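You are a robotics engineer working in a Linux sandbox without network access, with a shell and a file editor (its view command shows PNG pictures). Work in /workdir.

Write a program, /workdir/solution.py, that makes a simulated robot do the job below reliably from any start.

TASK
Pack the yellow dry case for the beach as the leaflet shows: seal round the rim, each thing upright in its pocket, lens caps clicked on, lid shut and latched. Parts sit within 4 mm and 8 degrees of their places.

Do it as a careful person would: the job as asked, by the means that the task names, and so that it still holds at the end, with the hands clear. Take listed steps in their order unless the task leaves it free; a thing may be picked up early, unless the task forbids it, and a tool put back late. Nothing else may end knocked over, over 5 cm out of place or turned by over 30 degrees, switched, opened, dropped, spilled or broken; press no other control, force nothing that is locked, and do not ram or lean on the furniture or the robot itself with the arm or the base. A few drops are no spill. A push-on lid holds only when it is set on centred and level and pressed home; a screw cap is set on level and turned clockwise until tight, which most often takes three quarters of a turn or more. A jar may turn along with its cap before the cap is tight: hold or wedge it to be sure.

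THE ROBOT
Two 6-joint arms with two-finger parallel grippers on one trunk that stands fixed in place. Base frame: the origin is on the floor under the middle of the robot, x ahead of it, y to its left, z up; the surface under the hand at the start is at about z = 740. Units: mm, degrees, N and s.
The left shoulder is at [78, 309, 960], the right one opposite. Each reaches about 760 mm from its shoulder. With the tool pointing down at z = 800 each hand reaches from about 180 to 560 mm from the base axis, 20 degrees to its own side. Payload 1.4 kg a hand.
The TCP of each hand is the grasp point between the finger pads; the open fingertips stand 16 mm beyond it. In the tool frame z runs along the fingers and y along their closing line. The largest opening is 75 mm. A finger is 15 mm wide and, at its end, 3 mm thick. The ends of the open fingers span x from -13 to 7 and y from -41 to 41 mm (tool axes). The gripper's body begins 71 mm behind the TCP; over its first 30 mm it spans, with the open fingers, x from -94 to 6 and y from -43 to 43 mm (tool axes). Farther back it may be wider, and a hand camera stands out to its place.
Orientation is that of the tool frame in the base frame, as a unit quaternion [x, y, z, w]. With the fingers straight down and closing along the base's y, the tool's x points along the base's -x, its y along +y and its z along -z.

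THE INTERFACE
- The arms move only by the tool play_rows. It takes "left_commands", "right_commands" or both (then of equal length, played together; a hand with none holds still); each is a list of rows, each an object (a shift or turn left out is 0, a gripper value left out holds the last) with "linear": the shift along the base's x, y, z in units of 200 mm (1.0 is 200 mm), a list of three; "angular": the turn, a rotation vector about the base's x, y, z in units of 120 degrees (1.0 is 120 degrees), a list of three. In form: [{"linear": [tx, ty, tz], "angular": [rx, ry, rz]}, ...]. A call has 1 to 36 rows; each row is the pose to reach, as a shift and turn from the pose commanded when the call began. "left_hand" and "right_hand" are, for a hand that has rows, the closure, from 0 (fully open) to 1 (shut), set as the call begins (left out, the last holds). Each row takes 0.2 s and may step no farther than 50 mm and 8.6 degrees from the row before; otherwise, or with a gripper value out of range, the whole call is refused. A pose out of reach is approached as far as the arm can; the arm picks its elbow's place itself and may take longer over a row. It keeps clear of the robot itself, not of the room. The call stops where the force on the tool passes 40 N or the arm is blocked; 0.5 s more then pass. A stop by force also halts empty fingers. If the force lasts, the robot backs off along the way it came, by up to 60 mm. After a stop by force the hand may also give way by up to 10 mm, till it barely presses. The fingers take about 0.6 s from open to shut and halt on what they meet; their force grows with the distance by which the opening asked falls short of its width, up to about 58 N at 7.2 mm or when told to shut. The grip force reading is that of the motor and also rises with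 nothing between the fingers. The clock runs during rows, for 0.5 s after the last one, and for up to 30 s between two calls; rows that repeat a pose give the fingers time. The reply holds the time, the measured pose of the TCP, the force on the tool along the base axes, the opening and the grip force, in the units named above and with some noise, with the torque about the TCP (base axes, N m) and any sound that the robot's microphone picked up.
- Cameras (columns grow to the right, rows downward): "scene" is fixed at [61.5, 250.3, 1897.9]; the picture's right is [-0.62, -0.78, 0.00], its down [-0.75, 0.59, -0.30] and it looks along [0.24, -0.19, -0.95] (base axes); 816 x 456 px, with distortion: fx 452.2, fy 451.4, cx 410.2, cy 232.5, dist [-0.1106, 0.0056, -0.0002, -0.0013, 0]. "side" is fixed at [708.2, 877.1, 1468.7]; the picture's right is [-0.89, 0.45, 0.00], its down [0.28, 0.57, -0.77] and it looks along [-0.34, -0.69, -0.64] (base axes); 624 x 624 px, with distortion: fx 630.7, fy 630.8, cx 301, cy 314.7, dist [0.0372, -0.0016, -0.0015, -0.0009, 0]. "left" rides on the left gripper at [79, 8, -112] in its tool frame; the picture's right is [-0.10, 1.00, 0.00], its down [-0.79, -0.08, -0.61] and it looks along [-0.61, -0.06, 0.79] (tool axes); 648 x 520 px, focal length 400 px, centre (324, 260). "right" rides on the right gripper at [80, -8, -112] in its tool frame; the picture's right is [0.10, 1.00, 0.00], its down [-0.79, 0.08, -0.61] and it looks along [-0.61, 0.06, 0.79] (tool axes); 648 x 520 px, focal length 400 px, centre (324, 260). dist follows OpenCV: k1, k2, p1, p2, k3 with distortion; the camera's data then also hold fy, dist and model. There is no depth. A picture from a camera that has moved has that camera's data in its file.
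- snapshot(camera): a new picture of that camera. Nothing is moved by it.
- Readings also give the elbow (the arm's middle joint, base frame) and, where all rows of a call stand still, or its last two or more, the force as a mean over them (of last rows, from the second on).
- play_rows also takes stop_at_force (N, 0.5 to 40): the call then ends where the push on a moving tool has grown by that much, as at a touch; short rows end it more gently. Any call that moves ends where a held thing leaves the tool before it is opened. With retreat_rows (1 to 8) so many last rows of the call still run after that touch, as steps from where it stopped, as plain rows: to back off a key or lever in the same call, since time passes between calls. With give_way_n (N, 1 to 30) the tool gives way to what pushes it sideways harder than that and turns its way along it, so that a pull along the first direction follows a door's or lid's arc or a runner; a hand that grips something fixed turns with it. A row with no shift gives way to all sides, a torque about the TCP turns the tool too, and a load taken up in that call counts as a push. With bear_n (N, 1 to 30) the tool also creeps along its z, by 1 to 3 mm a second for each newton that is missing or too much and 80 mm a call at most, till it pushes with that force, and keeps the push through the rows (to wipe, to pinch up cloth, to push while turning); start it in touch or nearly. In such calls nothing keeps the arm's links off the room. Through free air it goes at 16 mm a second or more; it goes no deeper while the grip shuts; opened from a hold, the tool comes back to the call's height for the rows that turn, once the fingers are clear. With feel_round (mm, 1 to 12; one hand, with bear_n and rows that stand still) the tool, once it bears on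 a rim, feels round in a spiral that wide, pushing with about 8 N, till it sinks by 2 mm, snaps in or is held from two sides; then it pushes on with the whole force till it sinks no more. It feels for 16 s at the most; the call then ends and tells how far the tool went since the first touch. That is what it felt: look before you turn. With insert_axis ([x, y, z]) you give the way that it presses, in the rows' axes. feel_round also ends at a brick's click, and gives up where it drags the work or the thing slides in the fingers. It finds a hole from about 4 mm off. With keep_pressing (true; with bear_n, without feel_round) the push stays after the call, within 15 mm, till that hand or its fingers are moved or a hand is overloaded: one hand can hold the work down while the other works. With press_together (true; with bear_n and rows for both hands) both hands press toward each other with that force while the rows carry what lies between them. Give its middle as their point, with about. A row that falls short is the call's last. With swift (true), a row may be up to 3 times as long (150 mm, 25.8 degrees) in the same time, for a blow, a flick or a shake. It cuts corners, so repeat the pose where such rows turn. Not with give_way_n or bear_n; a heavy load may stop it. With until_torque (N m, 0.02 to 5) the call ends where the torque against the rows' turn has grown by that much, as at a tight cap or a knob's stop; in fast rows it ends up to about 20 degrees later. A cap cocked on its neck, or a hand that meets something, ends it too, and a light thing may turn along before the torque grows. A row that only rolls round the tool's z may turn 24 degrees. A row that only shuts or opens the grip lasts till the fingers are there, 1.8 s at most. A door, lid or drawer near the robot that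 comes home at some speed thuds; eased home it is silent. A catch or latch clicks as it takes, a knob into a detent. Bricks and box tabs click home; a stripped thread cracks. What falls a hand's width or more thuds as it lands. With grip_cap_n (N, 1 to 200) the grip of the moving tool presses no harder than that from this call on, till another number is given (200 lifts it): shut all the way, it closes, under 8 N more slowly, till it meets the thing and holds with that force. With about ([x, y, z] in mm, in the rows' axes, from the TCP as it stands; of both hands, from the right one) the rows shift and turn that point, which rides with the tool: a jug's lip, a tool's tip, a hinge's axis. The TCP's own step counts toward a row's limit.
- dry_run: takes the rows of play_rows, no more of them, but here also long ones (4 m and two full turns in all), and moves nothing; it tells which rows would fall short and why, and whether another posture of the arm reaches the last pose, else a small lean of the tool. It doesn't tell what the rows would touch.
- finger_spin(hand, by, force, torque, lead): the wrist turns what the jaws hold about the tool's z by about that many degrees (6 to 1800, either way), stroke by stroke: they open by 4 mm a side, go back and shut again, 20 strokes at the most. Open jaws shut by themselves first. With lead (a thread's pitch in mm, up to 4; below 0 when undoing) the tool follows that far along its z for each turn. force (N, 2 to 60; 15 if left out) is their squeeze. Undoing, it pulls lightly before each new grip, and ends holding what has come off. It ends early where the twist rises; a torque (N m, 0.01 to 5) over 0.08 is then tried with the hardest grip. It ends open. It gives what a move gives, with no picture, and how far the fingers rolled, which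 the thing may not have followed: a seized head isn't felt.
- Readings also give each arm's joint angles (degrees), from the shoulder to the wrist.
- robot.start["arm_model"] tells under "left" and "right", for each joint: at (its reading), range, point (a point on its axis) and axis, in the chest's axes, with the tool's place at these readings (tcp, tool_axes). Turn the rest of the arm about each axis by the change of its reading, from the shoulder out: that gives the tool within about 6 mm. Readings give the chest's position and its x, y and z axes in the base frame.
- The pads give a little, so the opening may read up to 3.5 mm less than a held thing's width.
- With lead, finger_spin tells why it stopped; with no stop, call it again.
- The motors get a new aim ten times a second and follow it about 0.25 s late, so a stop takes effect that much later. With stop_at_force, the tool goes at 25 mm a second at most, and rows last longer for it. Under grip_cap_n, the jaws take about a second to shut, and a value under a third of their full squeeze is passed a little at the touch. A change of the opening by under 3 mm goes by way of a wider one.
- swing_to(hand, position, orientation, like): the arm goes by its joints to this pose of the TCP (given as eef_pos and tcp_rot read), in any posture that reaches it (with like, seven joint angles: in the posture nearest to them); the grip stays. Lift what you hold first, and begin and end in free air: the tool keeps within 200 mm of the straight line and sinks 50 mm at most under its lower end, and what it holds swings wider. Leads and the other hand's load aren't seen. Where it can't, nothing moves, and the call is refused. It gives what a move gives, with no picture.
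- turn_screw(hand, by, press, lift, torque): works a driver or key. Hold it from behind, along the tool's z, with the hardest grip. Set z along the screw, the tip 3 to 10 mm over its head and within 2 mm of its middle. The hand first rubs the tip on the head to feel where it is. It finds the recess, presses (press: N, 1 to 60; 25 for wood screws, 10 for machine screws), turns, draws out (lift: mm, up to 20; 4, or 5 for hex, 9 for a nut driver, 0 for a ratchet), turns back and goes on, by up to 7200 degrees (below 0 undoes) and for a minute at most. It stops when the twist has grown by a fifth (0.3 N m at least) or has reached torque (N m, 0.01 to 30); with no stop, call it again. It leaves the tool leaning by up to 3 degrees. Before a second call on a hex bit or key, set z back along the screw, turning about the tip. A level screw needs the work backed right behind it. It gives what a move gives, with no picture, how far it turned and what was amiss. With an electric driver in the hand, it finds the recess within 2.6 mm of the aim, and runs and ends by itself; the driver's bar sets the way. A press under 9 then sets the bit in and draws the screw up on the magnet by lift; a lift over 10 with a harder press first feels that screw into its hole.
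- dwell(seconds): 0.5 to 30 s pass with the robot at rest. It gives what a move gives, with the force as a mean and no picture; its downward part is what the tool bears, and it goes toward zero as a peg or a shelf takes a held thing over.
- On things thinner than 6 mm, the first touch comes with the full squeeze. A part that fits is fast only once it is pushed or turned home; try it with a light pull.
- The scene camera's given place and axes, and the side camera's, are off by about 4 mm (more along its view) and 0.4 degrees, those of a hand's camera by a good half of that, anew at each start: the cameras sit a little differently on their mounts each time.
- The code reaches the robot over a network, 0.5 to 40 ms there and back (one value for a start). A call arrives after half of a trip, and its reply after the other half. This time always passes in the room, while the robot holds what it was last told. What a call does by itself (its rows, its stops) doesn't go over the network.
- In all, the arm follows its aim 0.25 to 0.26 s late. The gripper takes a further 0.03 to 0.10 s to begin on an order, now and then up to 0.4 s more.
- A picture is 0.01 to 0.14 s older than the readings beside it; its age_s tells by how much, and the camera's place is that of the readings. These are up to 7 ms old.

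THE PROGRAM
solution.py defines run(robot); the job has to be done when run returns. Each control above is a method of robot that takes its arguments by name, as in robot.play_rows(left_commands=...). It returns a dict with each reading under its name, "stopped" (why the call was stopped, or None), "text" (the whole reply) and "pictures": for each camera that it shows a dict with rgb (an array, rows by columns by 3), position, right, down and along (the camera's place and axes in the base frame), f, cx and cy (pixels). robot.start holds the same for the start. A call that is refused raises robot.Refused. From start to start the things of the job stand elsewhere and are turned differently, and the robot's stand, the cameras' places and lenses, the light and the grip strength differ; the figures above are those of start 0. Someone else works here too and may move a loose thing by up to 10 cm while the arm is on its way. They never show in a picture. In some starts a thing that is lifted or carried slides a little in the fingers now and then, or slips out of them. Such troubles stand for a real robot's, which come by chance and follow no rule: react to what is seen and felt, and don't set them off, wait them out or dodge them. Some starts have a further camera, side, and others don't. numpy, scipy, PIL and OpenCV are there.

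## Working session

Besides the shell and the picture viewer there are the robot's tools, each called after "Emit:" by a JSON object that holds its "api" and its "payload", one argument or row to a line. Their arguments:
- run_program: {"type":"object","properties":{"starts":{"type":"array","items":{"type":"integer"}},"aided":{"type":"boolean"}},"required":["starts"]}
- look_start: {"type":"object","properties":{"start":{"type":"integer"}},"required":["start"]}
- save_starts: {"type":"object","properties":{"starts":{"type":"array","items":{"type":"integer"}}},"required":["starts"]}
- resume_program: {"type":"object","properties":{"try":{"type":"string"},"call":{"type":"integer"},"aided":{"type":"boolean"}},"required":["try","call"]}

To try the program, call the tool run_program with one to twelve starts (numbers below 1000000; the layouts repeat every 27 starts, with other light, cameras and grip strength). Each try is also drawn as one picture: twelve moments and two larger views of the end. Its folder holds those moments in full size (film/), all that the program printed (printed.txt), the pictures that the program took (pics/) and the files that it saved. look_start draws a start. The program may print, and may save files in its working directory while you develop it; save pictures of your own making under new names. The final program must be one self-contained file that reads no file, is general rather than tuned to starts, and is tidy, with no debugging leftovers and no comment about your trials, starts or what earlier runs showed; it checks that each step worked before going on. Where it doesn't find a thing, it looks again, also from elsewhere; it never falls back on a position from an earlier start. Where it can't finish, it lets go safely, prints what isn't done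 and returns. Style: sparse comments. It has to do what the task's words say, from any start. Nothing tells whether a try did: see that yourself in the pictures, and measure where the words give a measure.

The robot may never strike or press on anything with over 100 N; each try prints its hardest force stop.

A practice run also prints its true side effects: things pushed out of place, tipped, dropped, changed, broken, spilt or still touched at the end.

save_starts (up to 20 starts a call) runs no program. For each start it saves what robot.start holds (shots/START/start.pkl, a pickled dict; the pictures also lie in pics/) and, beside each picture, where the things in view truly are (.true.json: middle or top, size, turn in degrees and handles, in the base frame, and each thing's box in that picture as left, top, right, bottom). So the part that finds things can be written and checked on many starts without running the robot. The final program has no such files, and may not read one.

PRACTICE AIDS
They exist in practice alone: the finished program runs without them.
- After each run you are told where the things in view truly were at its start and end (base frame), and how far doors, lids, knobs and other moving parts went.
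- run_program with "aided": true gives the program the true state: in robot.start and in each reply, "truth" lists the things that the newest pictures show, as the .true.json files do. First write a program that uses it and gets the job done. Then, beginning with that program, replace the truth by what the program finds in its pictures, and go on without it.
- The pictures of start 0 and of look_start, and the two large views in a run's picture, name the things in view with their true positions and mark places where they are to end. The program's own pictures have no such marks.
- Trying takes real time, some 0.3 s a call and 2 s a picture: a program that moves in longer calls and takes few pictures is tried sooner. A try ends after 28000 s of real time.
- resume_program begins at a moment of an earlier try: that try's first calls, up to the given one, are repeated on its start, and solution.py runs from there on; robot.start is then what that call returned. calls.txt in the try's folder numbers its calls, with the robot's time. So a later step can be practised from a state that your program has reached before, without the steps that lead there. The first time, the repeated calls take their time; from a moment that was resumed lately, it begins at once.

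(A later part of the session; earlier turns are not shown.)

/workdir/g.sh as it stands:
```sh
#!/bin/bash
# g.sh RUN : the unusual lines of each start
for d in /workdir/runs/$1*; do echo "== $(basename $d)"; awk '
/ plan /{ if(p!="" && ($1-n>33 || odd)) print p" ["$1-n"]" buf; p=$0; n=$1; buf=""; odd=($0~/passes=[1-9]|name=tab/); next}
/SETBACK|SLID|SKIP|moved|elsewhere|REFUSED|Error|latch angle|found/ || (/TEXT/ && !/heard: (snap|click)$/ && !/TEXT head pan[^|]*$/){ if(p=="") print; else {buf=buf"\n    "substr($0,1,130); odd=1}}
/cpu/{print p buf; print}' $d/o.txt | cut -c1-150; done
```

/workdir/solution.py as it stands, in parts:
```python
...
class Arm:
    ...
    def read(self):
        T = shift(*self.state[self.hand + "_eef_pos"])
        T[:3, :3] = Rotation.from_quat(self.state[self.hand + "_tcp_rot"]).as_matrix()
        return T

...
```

```bash
cd /workdir && cp -r src src_v9 && cat src/*.py dev/rec.py > solution.py && python3 -c "import ast;ast.parse(open('solution.py').read())" && ./g.sh 036 | head -150
```

```text
== 036_start162
474 plan name=lid hand=left end=6 yaw=90 tilts=[52.5 30. ] [24]
    492 TEXT heard: thud
498 plan name=latch hand=left end=0 yaw=90 tilts=[12.5 27.5] [28]
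    526 case moved r=[-2.6 5.2 1.7 -0.2 0.1 -2.1]
526 plan name=latch hand=left end=0 yaw=90 tilts=[12.5 27.5]
552 cpu 76
== 036_start163
55 plan name=seal hand=left cost=0.9 passes=0 tilt=5 [35]
148 plan name=large cap hand=left cost=1.1 passes=0 tilt=20 [39]
    177 TEXT the left tool went since the first touch: [-1.3, -1.9, -5.4] | stopped in row 3 (left hand): it sank and bears again, or 
187 plan name=small cap hand=left cost=0.8 passes=0 tilt=5 [16]
    192 SETBACK why=the small cap is not in the fingers
203 plan name=small cap hand=left cost=0.8 passes=0 tilt=5 [52]
    231 TEXT the left tool went since the first touch: [0.2, -0.3, -0.5]
335 plan name=battery hand=right cost=1.3 passes=0 tilt=25 [27]
    347 SLID name=battery counts=(86, 84) q=0.91/86
362 plan name=battery hand=right cost=19.2 passes=0 tilt=60 [185]
    409 TEXT the right tool went since the first touch: [-0.9, -0.9, -0.4]
    428 TEXT the right tool went since the first touch: [-0.2, -3.2, -0.2]
    449 TEXT the right tool went since the first touch: [2.9, -4.6, -0.4]
    470 TEXT the right tool went since the first touch: [1.6, -5.2, -0.4]
    491 TEXT the right tool went since the first touch: [-0.4, -1.8, -0.3]
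    510 TEXT the right tool went since the first touch: [1.8, -2.7, -0.2]
    531 TEXT the right tool went since the first touch: [-1.2, -9.4, -0.3]
    532 SETBACK why=the battery does not go in
682 plan name=lid hand=left end=0 yaw=90 tilts=[77.5 40. ] [23]
    697 TEXT heard: thud
731 plan name=latch hand=left end=0 yaw=90 tilts=[17.5 35. ]
753 cpu 89
== 036_start164
45 plan name=seal hand=left cost=1.5 passes=0 tilt=10 [22]
    55 TEXT stopped in row 10 (left hand): the held thing left the tool; the commanded pose is now the measured one
    56 SETBACK why=the left arm was stopped on its way: stopped in row 10 (left hand): the held thing left the tool; the commanded pos
67 plan name=seal hand=left cost=1.5 passes=0 tilt=15 [36]
214 plan name=power bank hand=left cost=0.6 passes=0 tilt=25 [28]
    225 SLID name=power bank counts=(90, 115) q=0.89/90
242 plan name=phone hand=right cost=4.5 passes=0 tilt=45 [41]
    274 TEXT the right tool went since the first touch: [-0.1, -2.0, -3.6]
471 plan name=lid hand=left end=0 yaw=90 tilts=[62.5 40. ] [24]
    487 TEXT heard: thud
520 plan name=latch hand=left end=0 yaw=90 tilts=[17.5 35. ]
542 cpu 72
== 036_start175
44 plan name=seal hand=left cost=2.6 passes=0 tilt=35 [35]
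423 plan name=lid hand=right end=6 yaw=90 tilts=[57.5 30. ] [23]
    440 TEXT heard: thud
446 plan name=latch hand=left end=0 yaw=-90 tilts=[12.5 0. ] [21]
    451 TEXT left hand out of reach, approached as far as the arm can: row 2 (row 2: the arm would meet the robot's body; short by 3.0
467 plan name=latch hand=left end=0 yaw=-90 tilts=[-7.5 -12.5]
485 cpu 66
== 036_start176
89 plan name=seal hand=left cost=0.9 passes=0 tilt=5 [25]
    100 SETBACK why=no clear way for the left arm
114 plan name=seal hand=left cost=0.9 passes=0 tilt=5 [24]
    124 SETBACK why=no clear way for the left arm
138 plan name=seal hand=left cost=0.9 passes=0 tilt=10 [22]
    146 SETBACK why=no clear way for the left arm
160 plan name=seal hand=left cost=0.9 passes=0 tilt=5 [24]
    170 SETBACK why=no clear way for the left arm
184 plan name=seal hand=left cost=0.9 passes=0 tilt=10 [22]
    193 SETBACK why=no clear way for the left arm
206 plan name=seal hand=left cost=0.9 passes=0 tilt=5 [24]
    216 SETBACK why=no clear way for the left arm
230 plan name=seal hand=left cost=0.9 passes=0 tilt=10 [24]
    240 SETBACK why=no clear way for the left arm
254 plan name=seal hand=left cost=0.9 passes=0 tilt=5 [23]
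    263 SETBACK why=no clear way for the left arm
277 plan name=seal hand=left cost=0.9 passes=0 tilt=5 [23]
    287 SETBACK why=no clear way for the left arm
300 plan name=seal hand=left cost=0.9 passes=0 tilt=5 [25]
    310 SETBACK why=no clear way for the left arm
    313 TEXT stopped in row 2 (left hand): the held thing left the tool; the commanded pose is now the measured one
    316 SETBACK why=the seal is not in the fingers
325 plan name=seal hand=left cost=0.8 passes=0 tilt=5 [25]
    336 SETBACK why=no clear way for the left arm
350 plan name=seal hand=left cost=0.9 passes=0 tilt=5
    360 SETBACK why=no clear way for the left arm
    372 SETBACK why=the seal does not stay in its place
373 cpu 114
== 036_start179
45 plan name=seal hand=left cost=1.0 passes=0 tilt=15 [34]
156 plan name=small cap hand=left cost=0.8 passes=0 tilt=5 [18]
    163 SETBACK why=the small cap is not in the fingers
456 plan name=lid hand=left end=6 yaw=90 tilts=[42.5 30. ] [22]
    472 TEXT heard: thud
500 plan name=latch hand=left end=0 yaw=90 tilts=[12.5 27.5]
520 cpu 72
== 036_start180
43 plan name=seal hand=left cost=1.1 passes=0 tilt=20 [35]
424 plan name=lid hand=right end=0 yaw=90 tilts=[77.5 42.5] [23]
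    439 TEXT heard: thud
471 plan name=latch hand=right end=0 yaw=90 tilts=[20. 35.]
490 cpu 78
== 036_start183
41 plan name=seal hand=left cost=2.2 passes=0 tilt=35 [36]
77 plan name=tab hand=right end=150 tilt=-5 lies=[0.8 3.6 16.1 0.4 -0. 0.4] [18]
95 plan name=tab hand=right end=150 tilt=-5 lies=[0.2 3.8 16.1 0.2 -0.1 -0. ] [18]
244 plan name=phone hand=right cost=10.5 passes=2 tilt=35 [52]
461 plan name=card hand=right cost=1.0 passes=0 tilt=10 [37]
498 plan name=lid hand=right end=0 yaw=90 tilts=[80. 40.] [26]
    515 TEXT heard: thud
549 plan name=latch hand=left end=0 yaw=90 tilts=[17.5 35. ]
571 cpu 80
== 036_start185
42 plan name=seal hand=left cost=0.9 passes=0 tilt=5 [35]
215 plan name=phone hand=right cost=17.2 passes=1 tilt=25 [41]
256 plan name=battery hand=left cost=1.4 passes=0 tilt=30 [12]
    258 SETBACK why=the battery is not where it was
466 plan name=lid hand=left end=0 yaw=90 tilts=[67.5 40. ] [23]
    481 TEXT heard: thud
515 plan name=latch hand=left end=0 yaw=90 tilts=[17.5 35. ]
537 cpu 82
== 036_start186
43 plan name=seal hand=left cost=1.3 passes=0 tilt=20 [34]
181 plan name=power bank hand=right cost=7.0 passes=0 tilt=55 [35]
216 plan name=phone hand=right cost=16.5 passes=3 tilt=10 [69]
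    267 SLID name=phone counts=(68, 68) q=0.98/68
372 plan name=canister hand=right cost=1.8 passes=0 tilt=30 [12]
    374 SETBACK why=the canister is not where it was
501 plan name=lid hand=left end=0 yaw=90 tilts=[65. 40.] [24]
    517 TEXT heard: thud
550 plan name=latch hand=left end=0 yaw=90 tilts=[17.5 35. ]
574 cpu 80
== 036_start188
49 plan name=seal hand=left cost=1.1 passes=0 tilt=15 [37]
112 plan name=macro lens hand=left cost=12.1 passes=0 tilt=55 [34]
    125 SETBACK why=the macro lens is not where it was
146 plan name=macro lens hand=left cost=17.7 passes=0 tilt=65 [47]
503 plan name=lid hand=left end=0 yaw=90 tilts=[75. 40.] [24]
    519 TEXT heard: thud
550 plan name=latch hand=left end=0 yaw=90 tilts=[17.5 35. ]
571 cpu 77
== 036_start59
45 plan name=seal hand=left cost=1.1 passes=0 tilt=15 [36]
426 plan name=lid hand=left end=0 yaw=90 tilts=[60. 40.] [25]
    442 TEXT heard: thud
471 plan name=latch hand=left end=0 yaw=90 tilts=[17.5 35. ]
495 cpu 66
```

```bash
cd /workdir && cat src/a_geom.py src/b_shapes.py src/c_plan.py
```

```text
"""Packs the dry case in the leaflet's order, shuts the lid and latches it.

The scene camera finds the things roughly. The hand cameras fit edge models of the
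case and of each thing; the case also serves as the target that calibrates the arms.
Lengths are in mm, angles in degrees, poses are 4 x 4 matrices.
"""
import heapq
import itertools
from contextlib import suppress
from copy import copy
from functools import lru_cache

import cv2
import numpy as np
from numpy.linalg import inv, norm
from scipy.sparse.csgraph import dijkstra
from scipy.spatial import ConvexHull
from scipy.spatial.transform import Rotation

RAD = np.pi / 180
HANDS = ("left", "right")
TABLE_Z = 740.0
HOVER = 55.0


# ---------------------------------------------------------------- geometry

def rot(axis, angle):
    """Rotation about axis 0, 1 or 2; the angle may be an array."""
    a = np.asarray(angle, float) * RAD
    i, j = (axis + 1) % 3, (axis + 2) % 3
    T = np.zeros(a.shape + (4, 4))
    T[..., axis, axis] = T[..., 3, 3] = 1
    T[..., i, i] = T[..., j, j] = np.cos(a)
    T[..., j, i], T[..., i, j] = np.sin(a), -np.sin(a)
    return T


def shift(x=0.0, y=0.0, z=0.0):
    T = np.eye(4)
    T[:3, 3] = x, y, z
    return T


def flat(x, y, yaw=0.0, z=TABLE_Z):
    return shift(x, y, z) @ rot(2, yaw)


def tool(point, yaw, tilt=0.0, roll=0.0):
    """Fingers down, the camera looking along yaw, the tips leant that way by tilt."""
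    return shift(*point) @ rot(2, yaw) @ rot(0, roll) @ rot(1, 180 - tilt)


def exp6(v):
    T = shift(*v[:3])
    T[:3, :3] = cv2.Rodrigues(np.array(v[3:], float) * RAD)[0]
    return T


def log6(T):
    return np.r_[T[:3, 3], Rotation.from_matrix(T[:3, :3]).as_rotvec() / RAD]


def gap(A, B):
    """Shift and turn from A to B, in base axes."""
    return np.r_[B[:3, 3] - A[:3, 3], log6(B @ inv(A))[3:]]


def nudged(T, v):
    N = exp6(v) @ T
    N[:3, 3] = T[:3, 3] + v[:3]
    return N


def apply(T, P):
    return np.asarray(P, float) @ T[:3, :3].T + T[:3, 3]


def yaw_of(T):
    return np.arctan2(T[1, 0], T[0, 0]) / RAD


def lean_of(T):
    return np.arccos(np.clip(T[2, 2], -1, 1)) / RAD


def wrap(angle, period=360):
    return (angle + period / 2) % period - period / 2


# ---------------------------------------------------------------- kinematics

SIGN = {"left": -1, "right": 1}
UPPER_ARM, FOREARM, WRIST_LINK, SHOULDER_OUT, ELBOW_KINK = 264.0, 252.24, 73.8, 20.0, 13.76
WRIST = np.array([-44.0, 0.0, -166.5])
JOINT_LOW = np.array([-100, -60, 14, -88, -88, -118.0])
JOINT_HIGH = np.array([100, 115, 172, 88, 88, 118.0])
STRAIGHTEST_ELBOW = 22


def links(base, q):
    """Frames at the shoulder, elbow, forearm's end, wrist and TCP."""
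    q = np.asarray(q, float)
    top = base @ rot(2, q[..., 0]) @ shift(SHOULDER_OUT) @ rot(1, q[..., 1])
    elbow = top @ shift(z=UPPER_ARM) @ rot(1, q[..., 2] - ELBOW_KINK)
    fore = elbow @ shift(z=FOREARM) @ rot(1, q[..., 3] + ELBOW_KINK)
    wrist = fore @ shift(z=WRIST_LINK)
    return top, elbow, fore, wrist, wrist @ rot(0, -q[..., 4]) @ rot(2, q[..., 5]) @ shift(*-WRIST)


def fk(base, q):
    return links(base, q)[-1]


def ik(base, T):
    """Joint angles for poses of the TCP; out of reach, the elbow comes out below its range."""
    T = inv(base) @ T
    x, z = T[..., :3, 0], T[..., :3, 2]
    w = T[..., :3, 3] + T[..., :3, :3] @ WRIST
    az = np.arctan2(w[..., 1], w[..., 0])
    c, s = np.cos(az), np.sin(az)
    pitch = np.arctan2(z[..., 0] * c + z[..., 1] * s, z[..., 2]) % (2 * np.pi)
    side = np.arcsin(np.clip(z[..., 1] * c - z[..., 0] * s, -1, 1))
    r = np.hypot(w[..., 0], w[..., 1]) - SHOULDER_OUT - WRIST_LINK * np.sin(pitch)
    h = w[..., 2] - WRIST_LINK * np.cos(pitch)
    bend = (r * r + h * h - UPPER_ARM ** 2 - FOREARM ** 2) / (2 * UPPER_ARM * FOREARM)
    e = np.arccos(np.clip(bend, -1, 1)) - np.maximum(bend - 1, 0)
    lean = np.arctan2(r, h) - np.arctan2(FOREARM * np.sin(e), UPPER_ARM + FOREARM * np.cos(e))
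    e = e + ELBOW_KINK * RAD
    x0 = np.stack([np.cos(pitch) * c, np.cos(pitch) * s, -np.sin(pitch)], -1)
    spin = np.arctan2((np.cross(x0, x) * z).sum(-1), (x0 * x).sum(-1))
    return np.stack([az, lean, e, pitch - lean - e, side, spin], -1) / RAD


def slack(q):
    """Distance of the nearest joint from the end of its range; for the elbow, a third of the reach left in mm."""
    low = q - JOINT_LOW
    low[..., 2] *= abs(low[..., 2]) / 150
    return np.minimum(low, JOINT_HIGH - q).min(-1)


# ---------------------------------------------------------------- the things

# Colours are red, green and blue as fractions of the table's grey.
GREY, FOAM, BLACK = (1, 1, 1), (0.62, 0.63, 0.65), (0.17, 0.16, 0.15)
YELLOW, TEAL, BLUE = (1.38, 0.9, 0.14), (0.19, 0.58, 0.6), (0.44, 0.78, 1.1)
WHITE, WOOD, PAPER = (1.6, 1.57, 1.5), (1.0, 0.75, 0.5), (1.38, 1.36, 1.22)
SILVER, GLEAM, CHARCOAL = (0.7, 0.64, 0.6), (1.3, 1.2, 1.1), (0.24, 0.22, 0.2)
POCKET_DARK, POCKET_FLOOR = (0.25, 0.27, 0.3), (0.45, 0.65, 0.78)


def block(a, b, z0, z1, r=0.0, at=(0, 0)):
    """Corner points of a box with half sides a and b, its edges rounded by r."""
    fan = np.array([d for d in itertools.product((0, 1), repeat=3) if any(d)]
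                   + list(itertools.permutations((0, 0.414, 1)))) if r else np.ones((1, 3))
    corner = np.array([a, b, (z1 - z0) / 2]) - r + r * fan / norm(fan, axis=1)[:, None]
    return np.vstack([corner * s for s in itertools.product((-1, 1), repeat=3)]) + [*at, (z0 + z1) / 2]


def rings(*profile, at=(0, 0)):
    a = np.arange(60) * 6 * RAD
    return np.vstack([np.c_[at[0] + r * np.cos(a), at[1] + r * np.sin(a), z + 0 * a] for r, z in profile])


UP, FRONT, BACK = (0, 0, 1), (0, -1, 0), (0, 1, 0)


class Shape:
    """Convex parts (points, colour, the side they are seen from) in painting order.

    The turn is the one after which it looks the same; the sheen is how much paler its body looks when it lies.
    """

    def __init__(self, size, parts, turn=180, is_pale=False, sheen=0.0):
        self.size = np.array(size, float)
        self.parts = [(p[0], np.array(p[1], float), p[2] if len(p) > 2 else None) for p in parts]
        self.turn, self.is_pale, self.sheen = turn, is_pale, sheen
        self.is_round, self.is_large = turn == 0, size[0] > 150
        self.height = self.size[2]
        self.rests = [self.resting(rot(*turn)) for turn in ((0, 0), (0, 90), (0, -90), (0, 180), (1, 90), (1, -90))]

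    def resting(self, turn):
        """Its pose when it is turned so, with its middle over the origin."""
        return shift(z=abs(turn[2, :3]) @ self.size / 2) @ turn @ shift(z=-self.height / 2)

    def tumbles(self, step):
        """Its poses when it is tipped over by multiples of the step, without those that look alike."""
        angles = range(0, 1 if self.is_large else 360 if self.turn == 360 else 181, step)
        return [self.resting(rot(axis, angle)) for axis in (0, 1) for angle in angles
                if not axis or (angle % 180 and not self.is_round)]


def cap_shape(r, colour):
    return Shape((2 * r, 2 * r, 13), [
        (rings((r - 0.2, 0), (r - 0.2, 11.4), (r - 1.6, 13)), BLACK),
        (rings((r - 4.9, 13)), colour, UP), (rings((r - 7.3, 13)), BLACK, UP)], 0)


def battery_shape():
    body, colour = block(9, 17.8, 0, 52, 2), (0.4, 0.66, 0.9)
    top = body[body[:, 2] > 51.1]
    bands = [(np.vstack([block(0, 17.2, 40.5, 50, at=(9 * s, 0)), top[top[:, 0] * s > 0]]), colour, (s, 0, 0))
             for s in (-1, 1)]
    return Shape((18, 36, 52), [(body, (0.42, 0.42, 0.43)), *bands, (top, colour, UP)], sheen=0.33)


SEAL_BARS = ([(3, 88.5, (x, 0)) for x in (-132.9, 132.9)] + [(131.5, 3, (0, y)) for y in (-89.8, 89.8)]
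             + [(11.5, 8.5, (x, 0)) for x in (-145, 145)])

BARE_STAND = Shape((160, 90, 18), [(block(80.8, 45.2, 1, 18, 1.2), WOOD), *[
    (block(a, b, 18, 18, at=at), (0.45, 0.32, 0.2))
    for a, b, at in ((67.2, 5.6, (0, 25.2)), (12.7, 1.9, (-40.4, -25.2)), (12.7, 1.9, (40.4, -25.2)))]], 360)

SHAPES = {
    "seal": Shape((314, 186, 12), [(block(a, b, 0.2, 11.8, 1, at), TEAL) for a, b, at in SEAL_BARS]),
    "wide lens": Shape((55, 55, 54), [
        (rings((27.2, 0), (27.7, 1), (27.7, 7.2)), CHARCOAL), (rings((27.7, 7.2), (27.7, 26.6)), SILVER),
        (rings((27.7, 26.6), (27.7, 41.2)), CHARCOAL), (rings((27.7, 41.2), (27.7, 43), (23.7, 46.5)), GLEAM),
        (rings((23.7, 46.5), (20.3, 53.2)), SILVER), (rings((20.3, 53.2)), (0.3, 0.28, 0.26), UP)], 0, True),
    "macro lens": Shape((47, 47, 62), [(rings((23.1, 0), (23.6, 1), (23.6, 53.7), (21, 55)), CHARCOAL),
                                       (rings((18.9, 55), (18.9, 61.3)), CHARCOAL)], 0),
    "large cap": cap_shape(27.5, WHITE),
    "small cap": cap_shape(23.5, BLUE),
    "power bank": Shape((94, 21, 58), [(block(46.8, 10.35, 0.2, 57.6, 3.6), (1.2, 0.55, 0.27))]),
    "phone": Shape((132, 9, 66), [(block(65.8, 4.45, 0.1, 65.7, 2.7), (0.4, 0.58, 0.63)),
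                                  (block(63, 0, 2.5, 63.2, at=(0, -4.6)), (0.22, 0.17, 0.12), FRONT)], 360),
    "battery": battery_shape(),
    "canister": Shape((24, 24, 46), [(rings((11.5, 0), (12, 0.6), (12, 45.2), (11.5, 45.8)), (1.0, 0.95, 0.88)),
                                     (rings((11.7, 45.6)), WHITE, UP)], 0, True, 0.45),
    "card reader": Shape((13, 26, 46), [(block(6.45, 12.85, 0.1, 45.9, 3), (0.92, 0.31, 0.32))]),
    "card": Shape((24, 2.2, 32), [(block(11.8, 1.1, 0, 32.2, 0.5), (0.3, 0.38, 0.66)),
                                  (block(9.8, 0, 2.2, 8, at=(0, 1)), (0.8, 0.65, 0.45), BACK),
                                  (block(10, 0, 9, 30, at=(0, -1)), (0.9, 0.85, 0.8), FRONT)], 360),
    "stand": Shape((160, 90, 18), [
        BARE_STAND.parts[0], (block(65, 4, 18, 69, at=(0, 25)), (0.28, 0.28, 0.25)),
        (block(65, 4, 69, 71, at=(0, 25)), (0.4, 0.58, 0.63))], 360),
}

LOOK_ALIKES = ("wide lens", "macro lens", "large cap", "small cap")

# Half sides of the patch that has marks on the top of these things and none underneath.
TOP_MARKS = {"power bank": (15, 5), "canister": (7.2, 7.2), "card reader": (3.4, 8)}

LIP, LIP_OUTER, BODY = (125, 82), (129, 86), (137, 94)
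LIP_Z, FOAM_Z, LEDGE_Z, FLOOR_Z = 51.2, 36.0, 35.8, 12.0
HINGE, LID_TOP, LID_OPEN, LID_UPRIGHT = (0, 101, 48), 90, 122, 72
LATCH_X, LATCH_Y, LATCH_Z, LATCH_OPEN = 68, -100.5, 22, 65
STAND_FLOOR_Z, CAP_DEPTH = 6, 7
STAND_SLOTS = [("phone", 0, 25), ("card", -40, -25), ("card", 40, -25)]
SLOT_PLAY = {"phone": 10, "card": 7}

# In the leaflet's order: what goes where in the case, and the height of its foot.
PLACES = [("seal", 0, 0, LEDGE_Z), ("wide lens", -84, 39, FLOOR_Z), ("macro lens", -84, -41, FLOOR_Z),
          ("large cap", -84, 39, FLOOR_Z + 47), ("small cap", -84, -41, FLOOR_Z + 55),
          ("power bank", 16, 11, FLOOR_Z), ("phone", 38, 55, FLOOR_Z),
          ("battery", -27, -44, FLOOR_Z), ("battery", 2, -44, FLOOR_Z), ("battery", 31, -44, FLOOR_Z),
          ("canister", 98, 11, FLOOR_Z), ("card reader", 62, -44, FLOOR_Z),
          ("card", 98, -24, 23.0), ("card", 98, -56, 23.0)]
POCKETS = [place for place in PLACES[1:] if "cap" not in place[0]]
DEPTHS = {name: CAP_DEPTH if "cap" in name else 2 if name == "seal" else FOAM_Z - z for name, _, _, z in PLACES}


def lid_frame(angle):
    return shift(*HINGE) @ rot(0, -angle) @ inv(shift(*HINGE))


def latch_frame(side, angle):
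    return shift(side * LATCH_X, LATCH_Y, LATCH_Z) @ rot(0, angle)


LID = Shape((270, 184, 9), [
    (block(22, 9.5, 48, 56, at=(0, -101)), YELLOW),
    *[(block(15, 4, 48, 54, at=(side * LATCH_X, -96)), YELLOW) for side in (-1, 1)],
    *[(block(a - 0.5, b - 0.5, 48, 57, at=at), YELLOW) for a, b, at in SEAL_BARS[:4]]])
CASE = Shape((274, 188, LIP_Z), [
    *[(apply(lid_frame(LID_OPEN), points), YELLOW) for points, _, _ in LID.parts],
    *[(apply(latch_frame(side, LATCH_OPEN), block(15, 2, 0, 54, at=(0, -5))), BLACK) for side in (-1, 1)],
    (block(*BODY, 6, LEDGE_Z), YELLOW), (block(*LIP_OUTER, LEDGE_Z, LIP_Z), YELLOW),
    (block(LIP[0] - 2, LIP[1] - 2, 44, 44), (0.48, 0.5, 0.54))], 360)
LEAFLET_LEAN = rot(0, -30)
LEAFLET_PRINT = [(-72, 285, 128, 8), (-152, 112, 20, 16), (-51, 128, 47, 29), (42, 128, 38, 31), (143, 128, 40, 31),
                 *[(x, z, a, b) for x in (-152, -51, 51, 152) for z, a, b in ((45, 40, 28), (203, 20, 16))]]
LEAFLET = Shape((424, 150, 0), [
    (apply(LEAFLET_LEAN, block(212, 0, 0, 298)), PAPER),
    *[(apply(LEAFLET_LEAN, block(a, 0, z - b, z + b, at=(x, 0))), (0.68, 0.63, 0.54))
      for x, z, a, b in LEAFLET_PRINT]], 360)


# ---------------------------------------------------------------- clearance

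# Sections of a finger: z, the x of its slanted edge, its thickness.
FINGER = np.array([(16, -5, 2.7), (-12, -30, 7.5), (-37, -53, 18), (-45, -68, 21), (-50, -92, 22), (-66, -92, 22)])
FINGER_STEPS = [[np.interp(-z, -FINGER[:, 0], column) for column in FINGER.T]
                for z in (16, 10, 3, -5, -14, -23, -32, -41, -50, -64)]


def finger_points():
    points = []
    for z, edge, thick in FINGER_STEPS:
        for x in np.linspace(edge, 6, int((6 - edge) / (9 if z > -20 else 18)) + 2):
            points.append((x, thick, z, 0))
            if -60 < z < 0:
                points.append((x, 0, z, 0))
    return np.array(points, float)


FINGER_BALLS = finger_points()
BODY_BALLS = np.array([(x, y, -76, 13) for x in (-82, -57, -31, -6) for y in (-36, -12, 12, 36)]
                      + [(-44, 0, z, 27) for z in (-105, -135, -165)] + [(-76, 0, -98, 18)]
                      + [(x, 0, -119, 9) for x in (0, 20, 40, 60)] + [(88, y, -121, 21) for y in (-8, 8)], float)


def hand_balls(opening):
    finger = FINGER_BALLS + [0, opening / 2, 0, 0]
    return np.vstack([finger, finger * [1, -1, 1, 1], BODY_BALLS])


def arm_balls(base, q, opening):
    """Balls (x, y, z, radius) that cover the arm, for each row of joint angles."""
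    top, elbow, fore, wrist, tcp = links(base, np.atleast_2d(q))
    groups = ((tcp, hand_balls(opening)),
              (wrist, np.array([(-45, 0, 0, 36), (-65, 0, 0, 38.0)])),
              (fore, np.array([(0, 0, 0, 45.0)])),
              (elbow, np.array([(0, 0, z, 45.0) for z in (0, 50, 100, 150, 200)])),
              (top, np.array([(0, 0, z, 38.0) for z in (0, 50, 100, 150, 200)])))
    return np.concatenate([moved_balls(T, B) for T, B in groups], 1)


def moved_balls(T, B):
    out = np.empty((len(T), len(B), 4))
    out[..., :3] = B[:, :3] @ T[:, :3, :3].transpose(0, 2, 1) + T[:, None, :3, 3]
    out[..., 3] = B[:, 3]
    return out


class Solid:
    """A box, or a cylinder about its z, between two corners in the frame T."""

    def __init__(self, T, low, high, is_round=False, margin=0.0):
        low, high = np.array(low, float), np.array(high, float)
        self.T = T @ shift(*(low + high) / 2)
        self.half, self.is_round, self.margin = (high - low) / 2, is_round, margin

    def distance(self, P):
        d = abs((P - self.T[:3, 3]) @ self.T[:3, :3])
        if self.is_round:
            d[..., 0], d[..., 1] = np.hypot(d[..., 0], d[..., 1]), 0
        d -= self.half
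        inside = np.minimum(np.maximum(np.maximum(d[..., 0], d[..., 1]), d[..., 2]), 0)
        d = np.maximum(d, 0)
        return np.sqrt(np.einsum("...i,...i", d, d)) + inside - self.margin


def clearance(balls, solids, enough=25.0):
    """Least distance between each set of balls and the solids, capped at enough."""
    least = np.full(len(balls), enough)
    if not len(balls):
        return least
    low = (balls[..., :3] - balls[..., 3:]).min(1) - enough
    high = (balls[..., :3] + balls[..., 3:]).max(1) + enough
    for solid in solids:
        extent = abs(solid.T[:3, :3]) @ solid.half + solid.margin
        near = ((solid.T[:3, 3] + extent > low) & (solid.T[:3, 3] - extent < high)).all(1)
        if near.any():
            B = balls[near]
            least[near] = np.minimum(least[near], (solid.distance(B[..., :3]) - B[..., 3]).min(1))
    return least


def arm_clearance(base, q, opening, solids, load=None, enough=25.0):
    """Clearance of the arm, and of the balls that it carries, from the solids and from itself."""
    q = np.atleast_2d(q)
    balls = arm_balls(base, q, opening)
    camera, upper = balls[:, -14, None], balls[:, -5:]
    own = (norm(camera[..., :3] - upper[..., :3], axis=2) - camera[..., 3] - upper[..., 3]).min(1)
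    if load is not None:
        balls = np.concatenate([moved_balls(fk(base, q), load), balls], 1)
    column = Solid(base, (-55, -55, -110), (55, 55, 45), True)
    return np.minimum.reduce([clearance(balls, solids, enough), clearance(balls[:, :-10], [column], enough), own])


def hand_solids(T, width=None):
    """Given the width that it holds, the fingers are followed closely, with room to let go."""
    solids = [Solid(T, (-75, -30, -190), (-15, 30, -80), margin=8), Solid(T, (-95, -62, -110), (8, 62, -50), margin=6),
              Solid(T, (-20, -25, -140), (108, 25, -100), margin=8)]
    if width is None:
        return solids + [Solid(T, (-45, -52, -50), (8, 52, 16), margin=8)]
    for (tip, _, _), (root, edge, thick) in zip(FINGER_STEPS, FINGER_STEPS[1:-1]):
        for y in (width / 2, -width / 2 - 4 - thick):
            solids.append(Solid(T, (edge, y, root), (6, y + 4 + thick, tip)))
    return solids


def joint_steps(base, a, b, length, turn=7.0):
    """Joint angles from a to b, so dense that the TCP moves at most so far between two."""
    T = fk(base, np.linspace(a, b, 9))
    steps = np.array([gap(A, B) for A, B in zip(T, T[1:])])
    n = 8.4 * max(norm(steps[:, :3], axis=1).max() / length, norm(steps[:, 3:], axis=1).max() / turn)
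    return np.linspace(a, b, int(max(n, abs(b - a).max() / 10)) + 2)


def route(base, start, goal, free):
    """Corners of a clear way in joint space, from a lazily checked road map; free(q) gives clearances."""
    ends = np.array([start, goal])
    end_room, end_place = free(ends), fk(base, ends)[:, :3, 3]

    def clear(q):
        away = norm(fk(base, q)[:, None, :3, 3] - end_place, axis=2)
        return free(q) >= np.minimum(14, (end_room - 2 + 0.06 * away).min(1))

    if clear(joint_steps(base, start, goal, 10, 4)).all():
        return ends
    rng = np.random.default_rng(int(abs(100 * ends).sum()))
    for count, wide in ((80, 1.0), (150, 2.0), (300, 2.8)):
        nodes = start + rng.uniform(-0.25, 1.25, (count, 1)).clip(0, 1) * (goal - start)
        change = (rng.normal(size=(count, 6)) * [6, 8, 12, 10, 6, 14] - [0, 14, 0, 0, 0, 0])
        change *= wide * rng.uniform(0.15, 1.3, (count, 1))
        change[:, 3] -= 0.7 * (change[:, 1] + change[:, 2])
        shifts = np.vstack([np.outer((40, 90, 150), UP), rng.uniform((-120, -120, 0), (120, 120, 70), (count // 10, 3))])
        beside = ik(base, np.vstack([shift(*d) @ fk(base, ends) for d in shifts]))
        nodes = np.clip(np.vstack([nodes + change, beside]), JOINT_LOW + [4, 4, 12, 4, 4, 4], JOINT_HIGH - 4)
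        nodes = np.vstack([ends, nodes[clear(nodes)]])
        cost = norm((nodes[:, None] - nodes) * [2, 2, 1.5, 1, 1, 0.6], axis=2) + 5
        checked = set()
        while len(checked) < 3 * count:
            before = dijkstra(cost, indices=1, return_predecessors=True)[1]
            if before[0] < 0:
                break
            way = [0]
            while way[-1] != 1:
                way.append(before[way[-1]])
            for a, b in zip(way, way[1:]):
                if (a, b) not in checked:
                    checked.add((a, b))
                    if not clear(joint_steps(base, nodes[a], nodes[b], 10, 4)).all():
                        # Other ways through these corners are likely to be blocked too.
                        cost[[a, b]] *= 1.04
                        cost[:, [a, b]] *= 1.04
                        cost[a, b] = cost[b, a] = 0
                        break
            else:
                return nodes[way]
    return None
```

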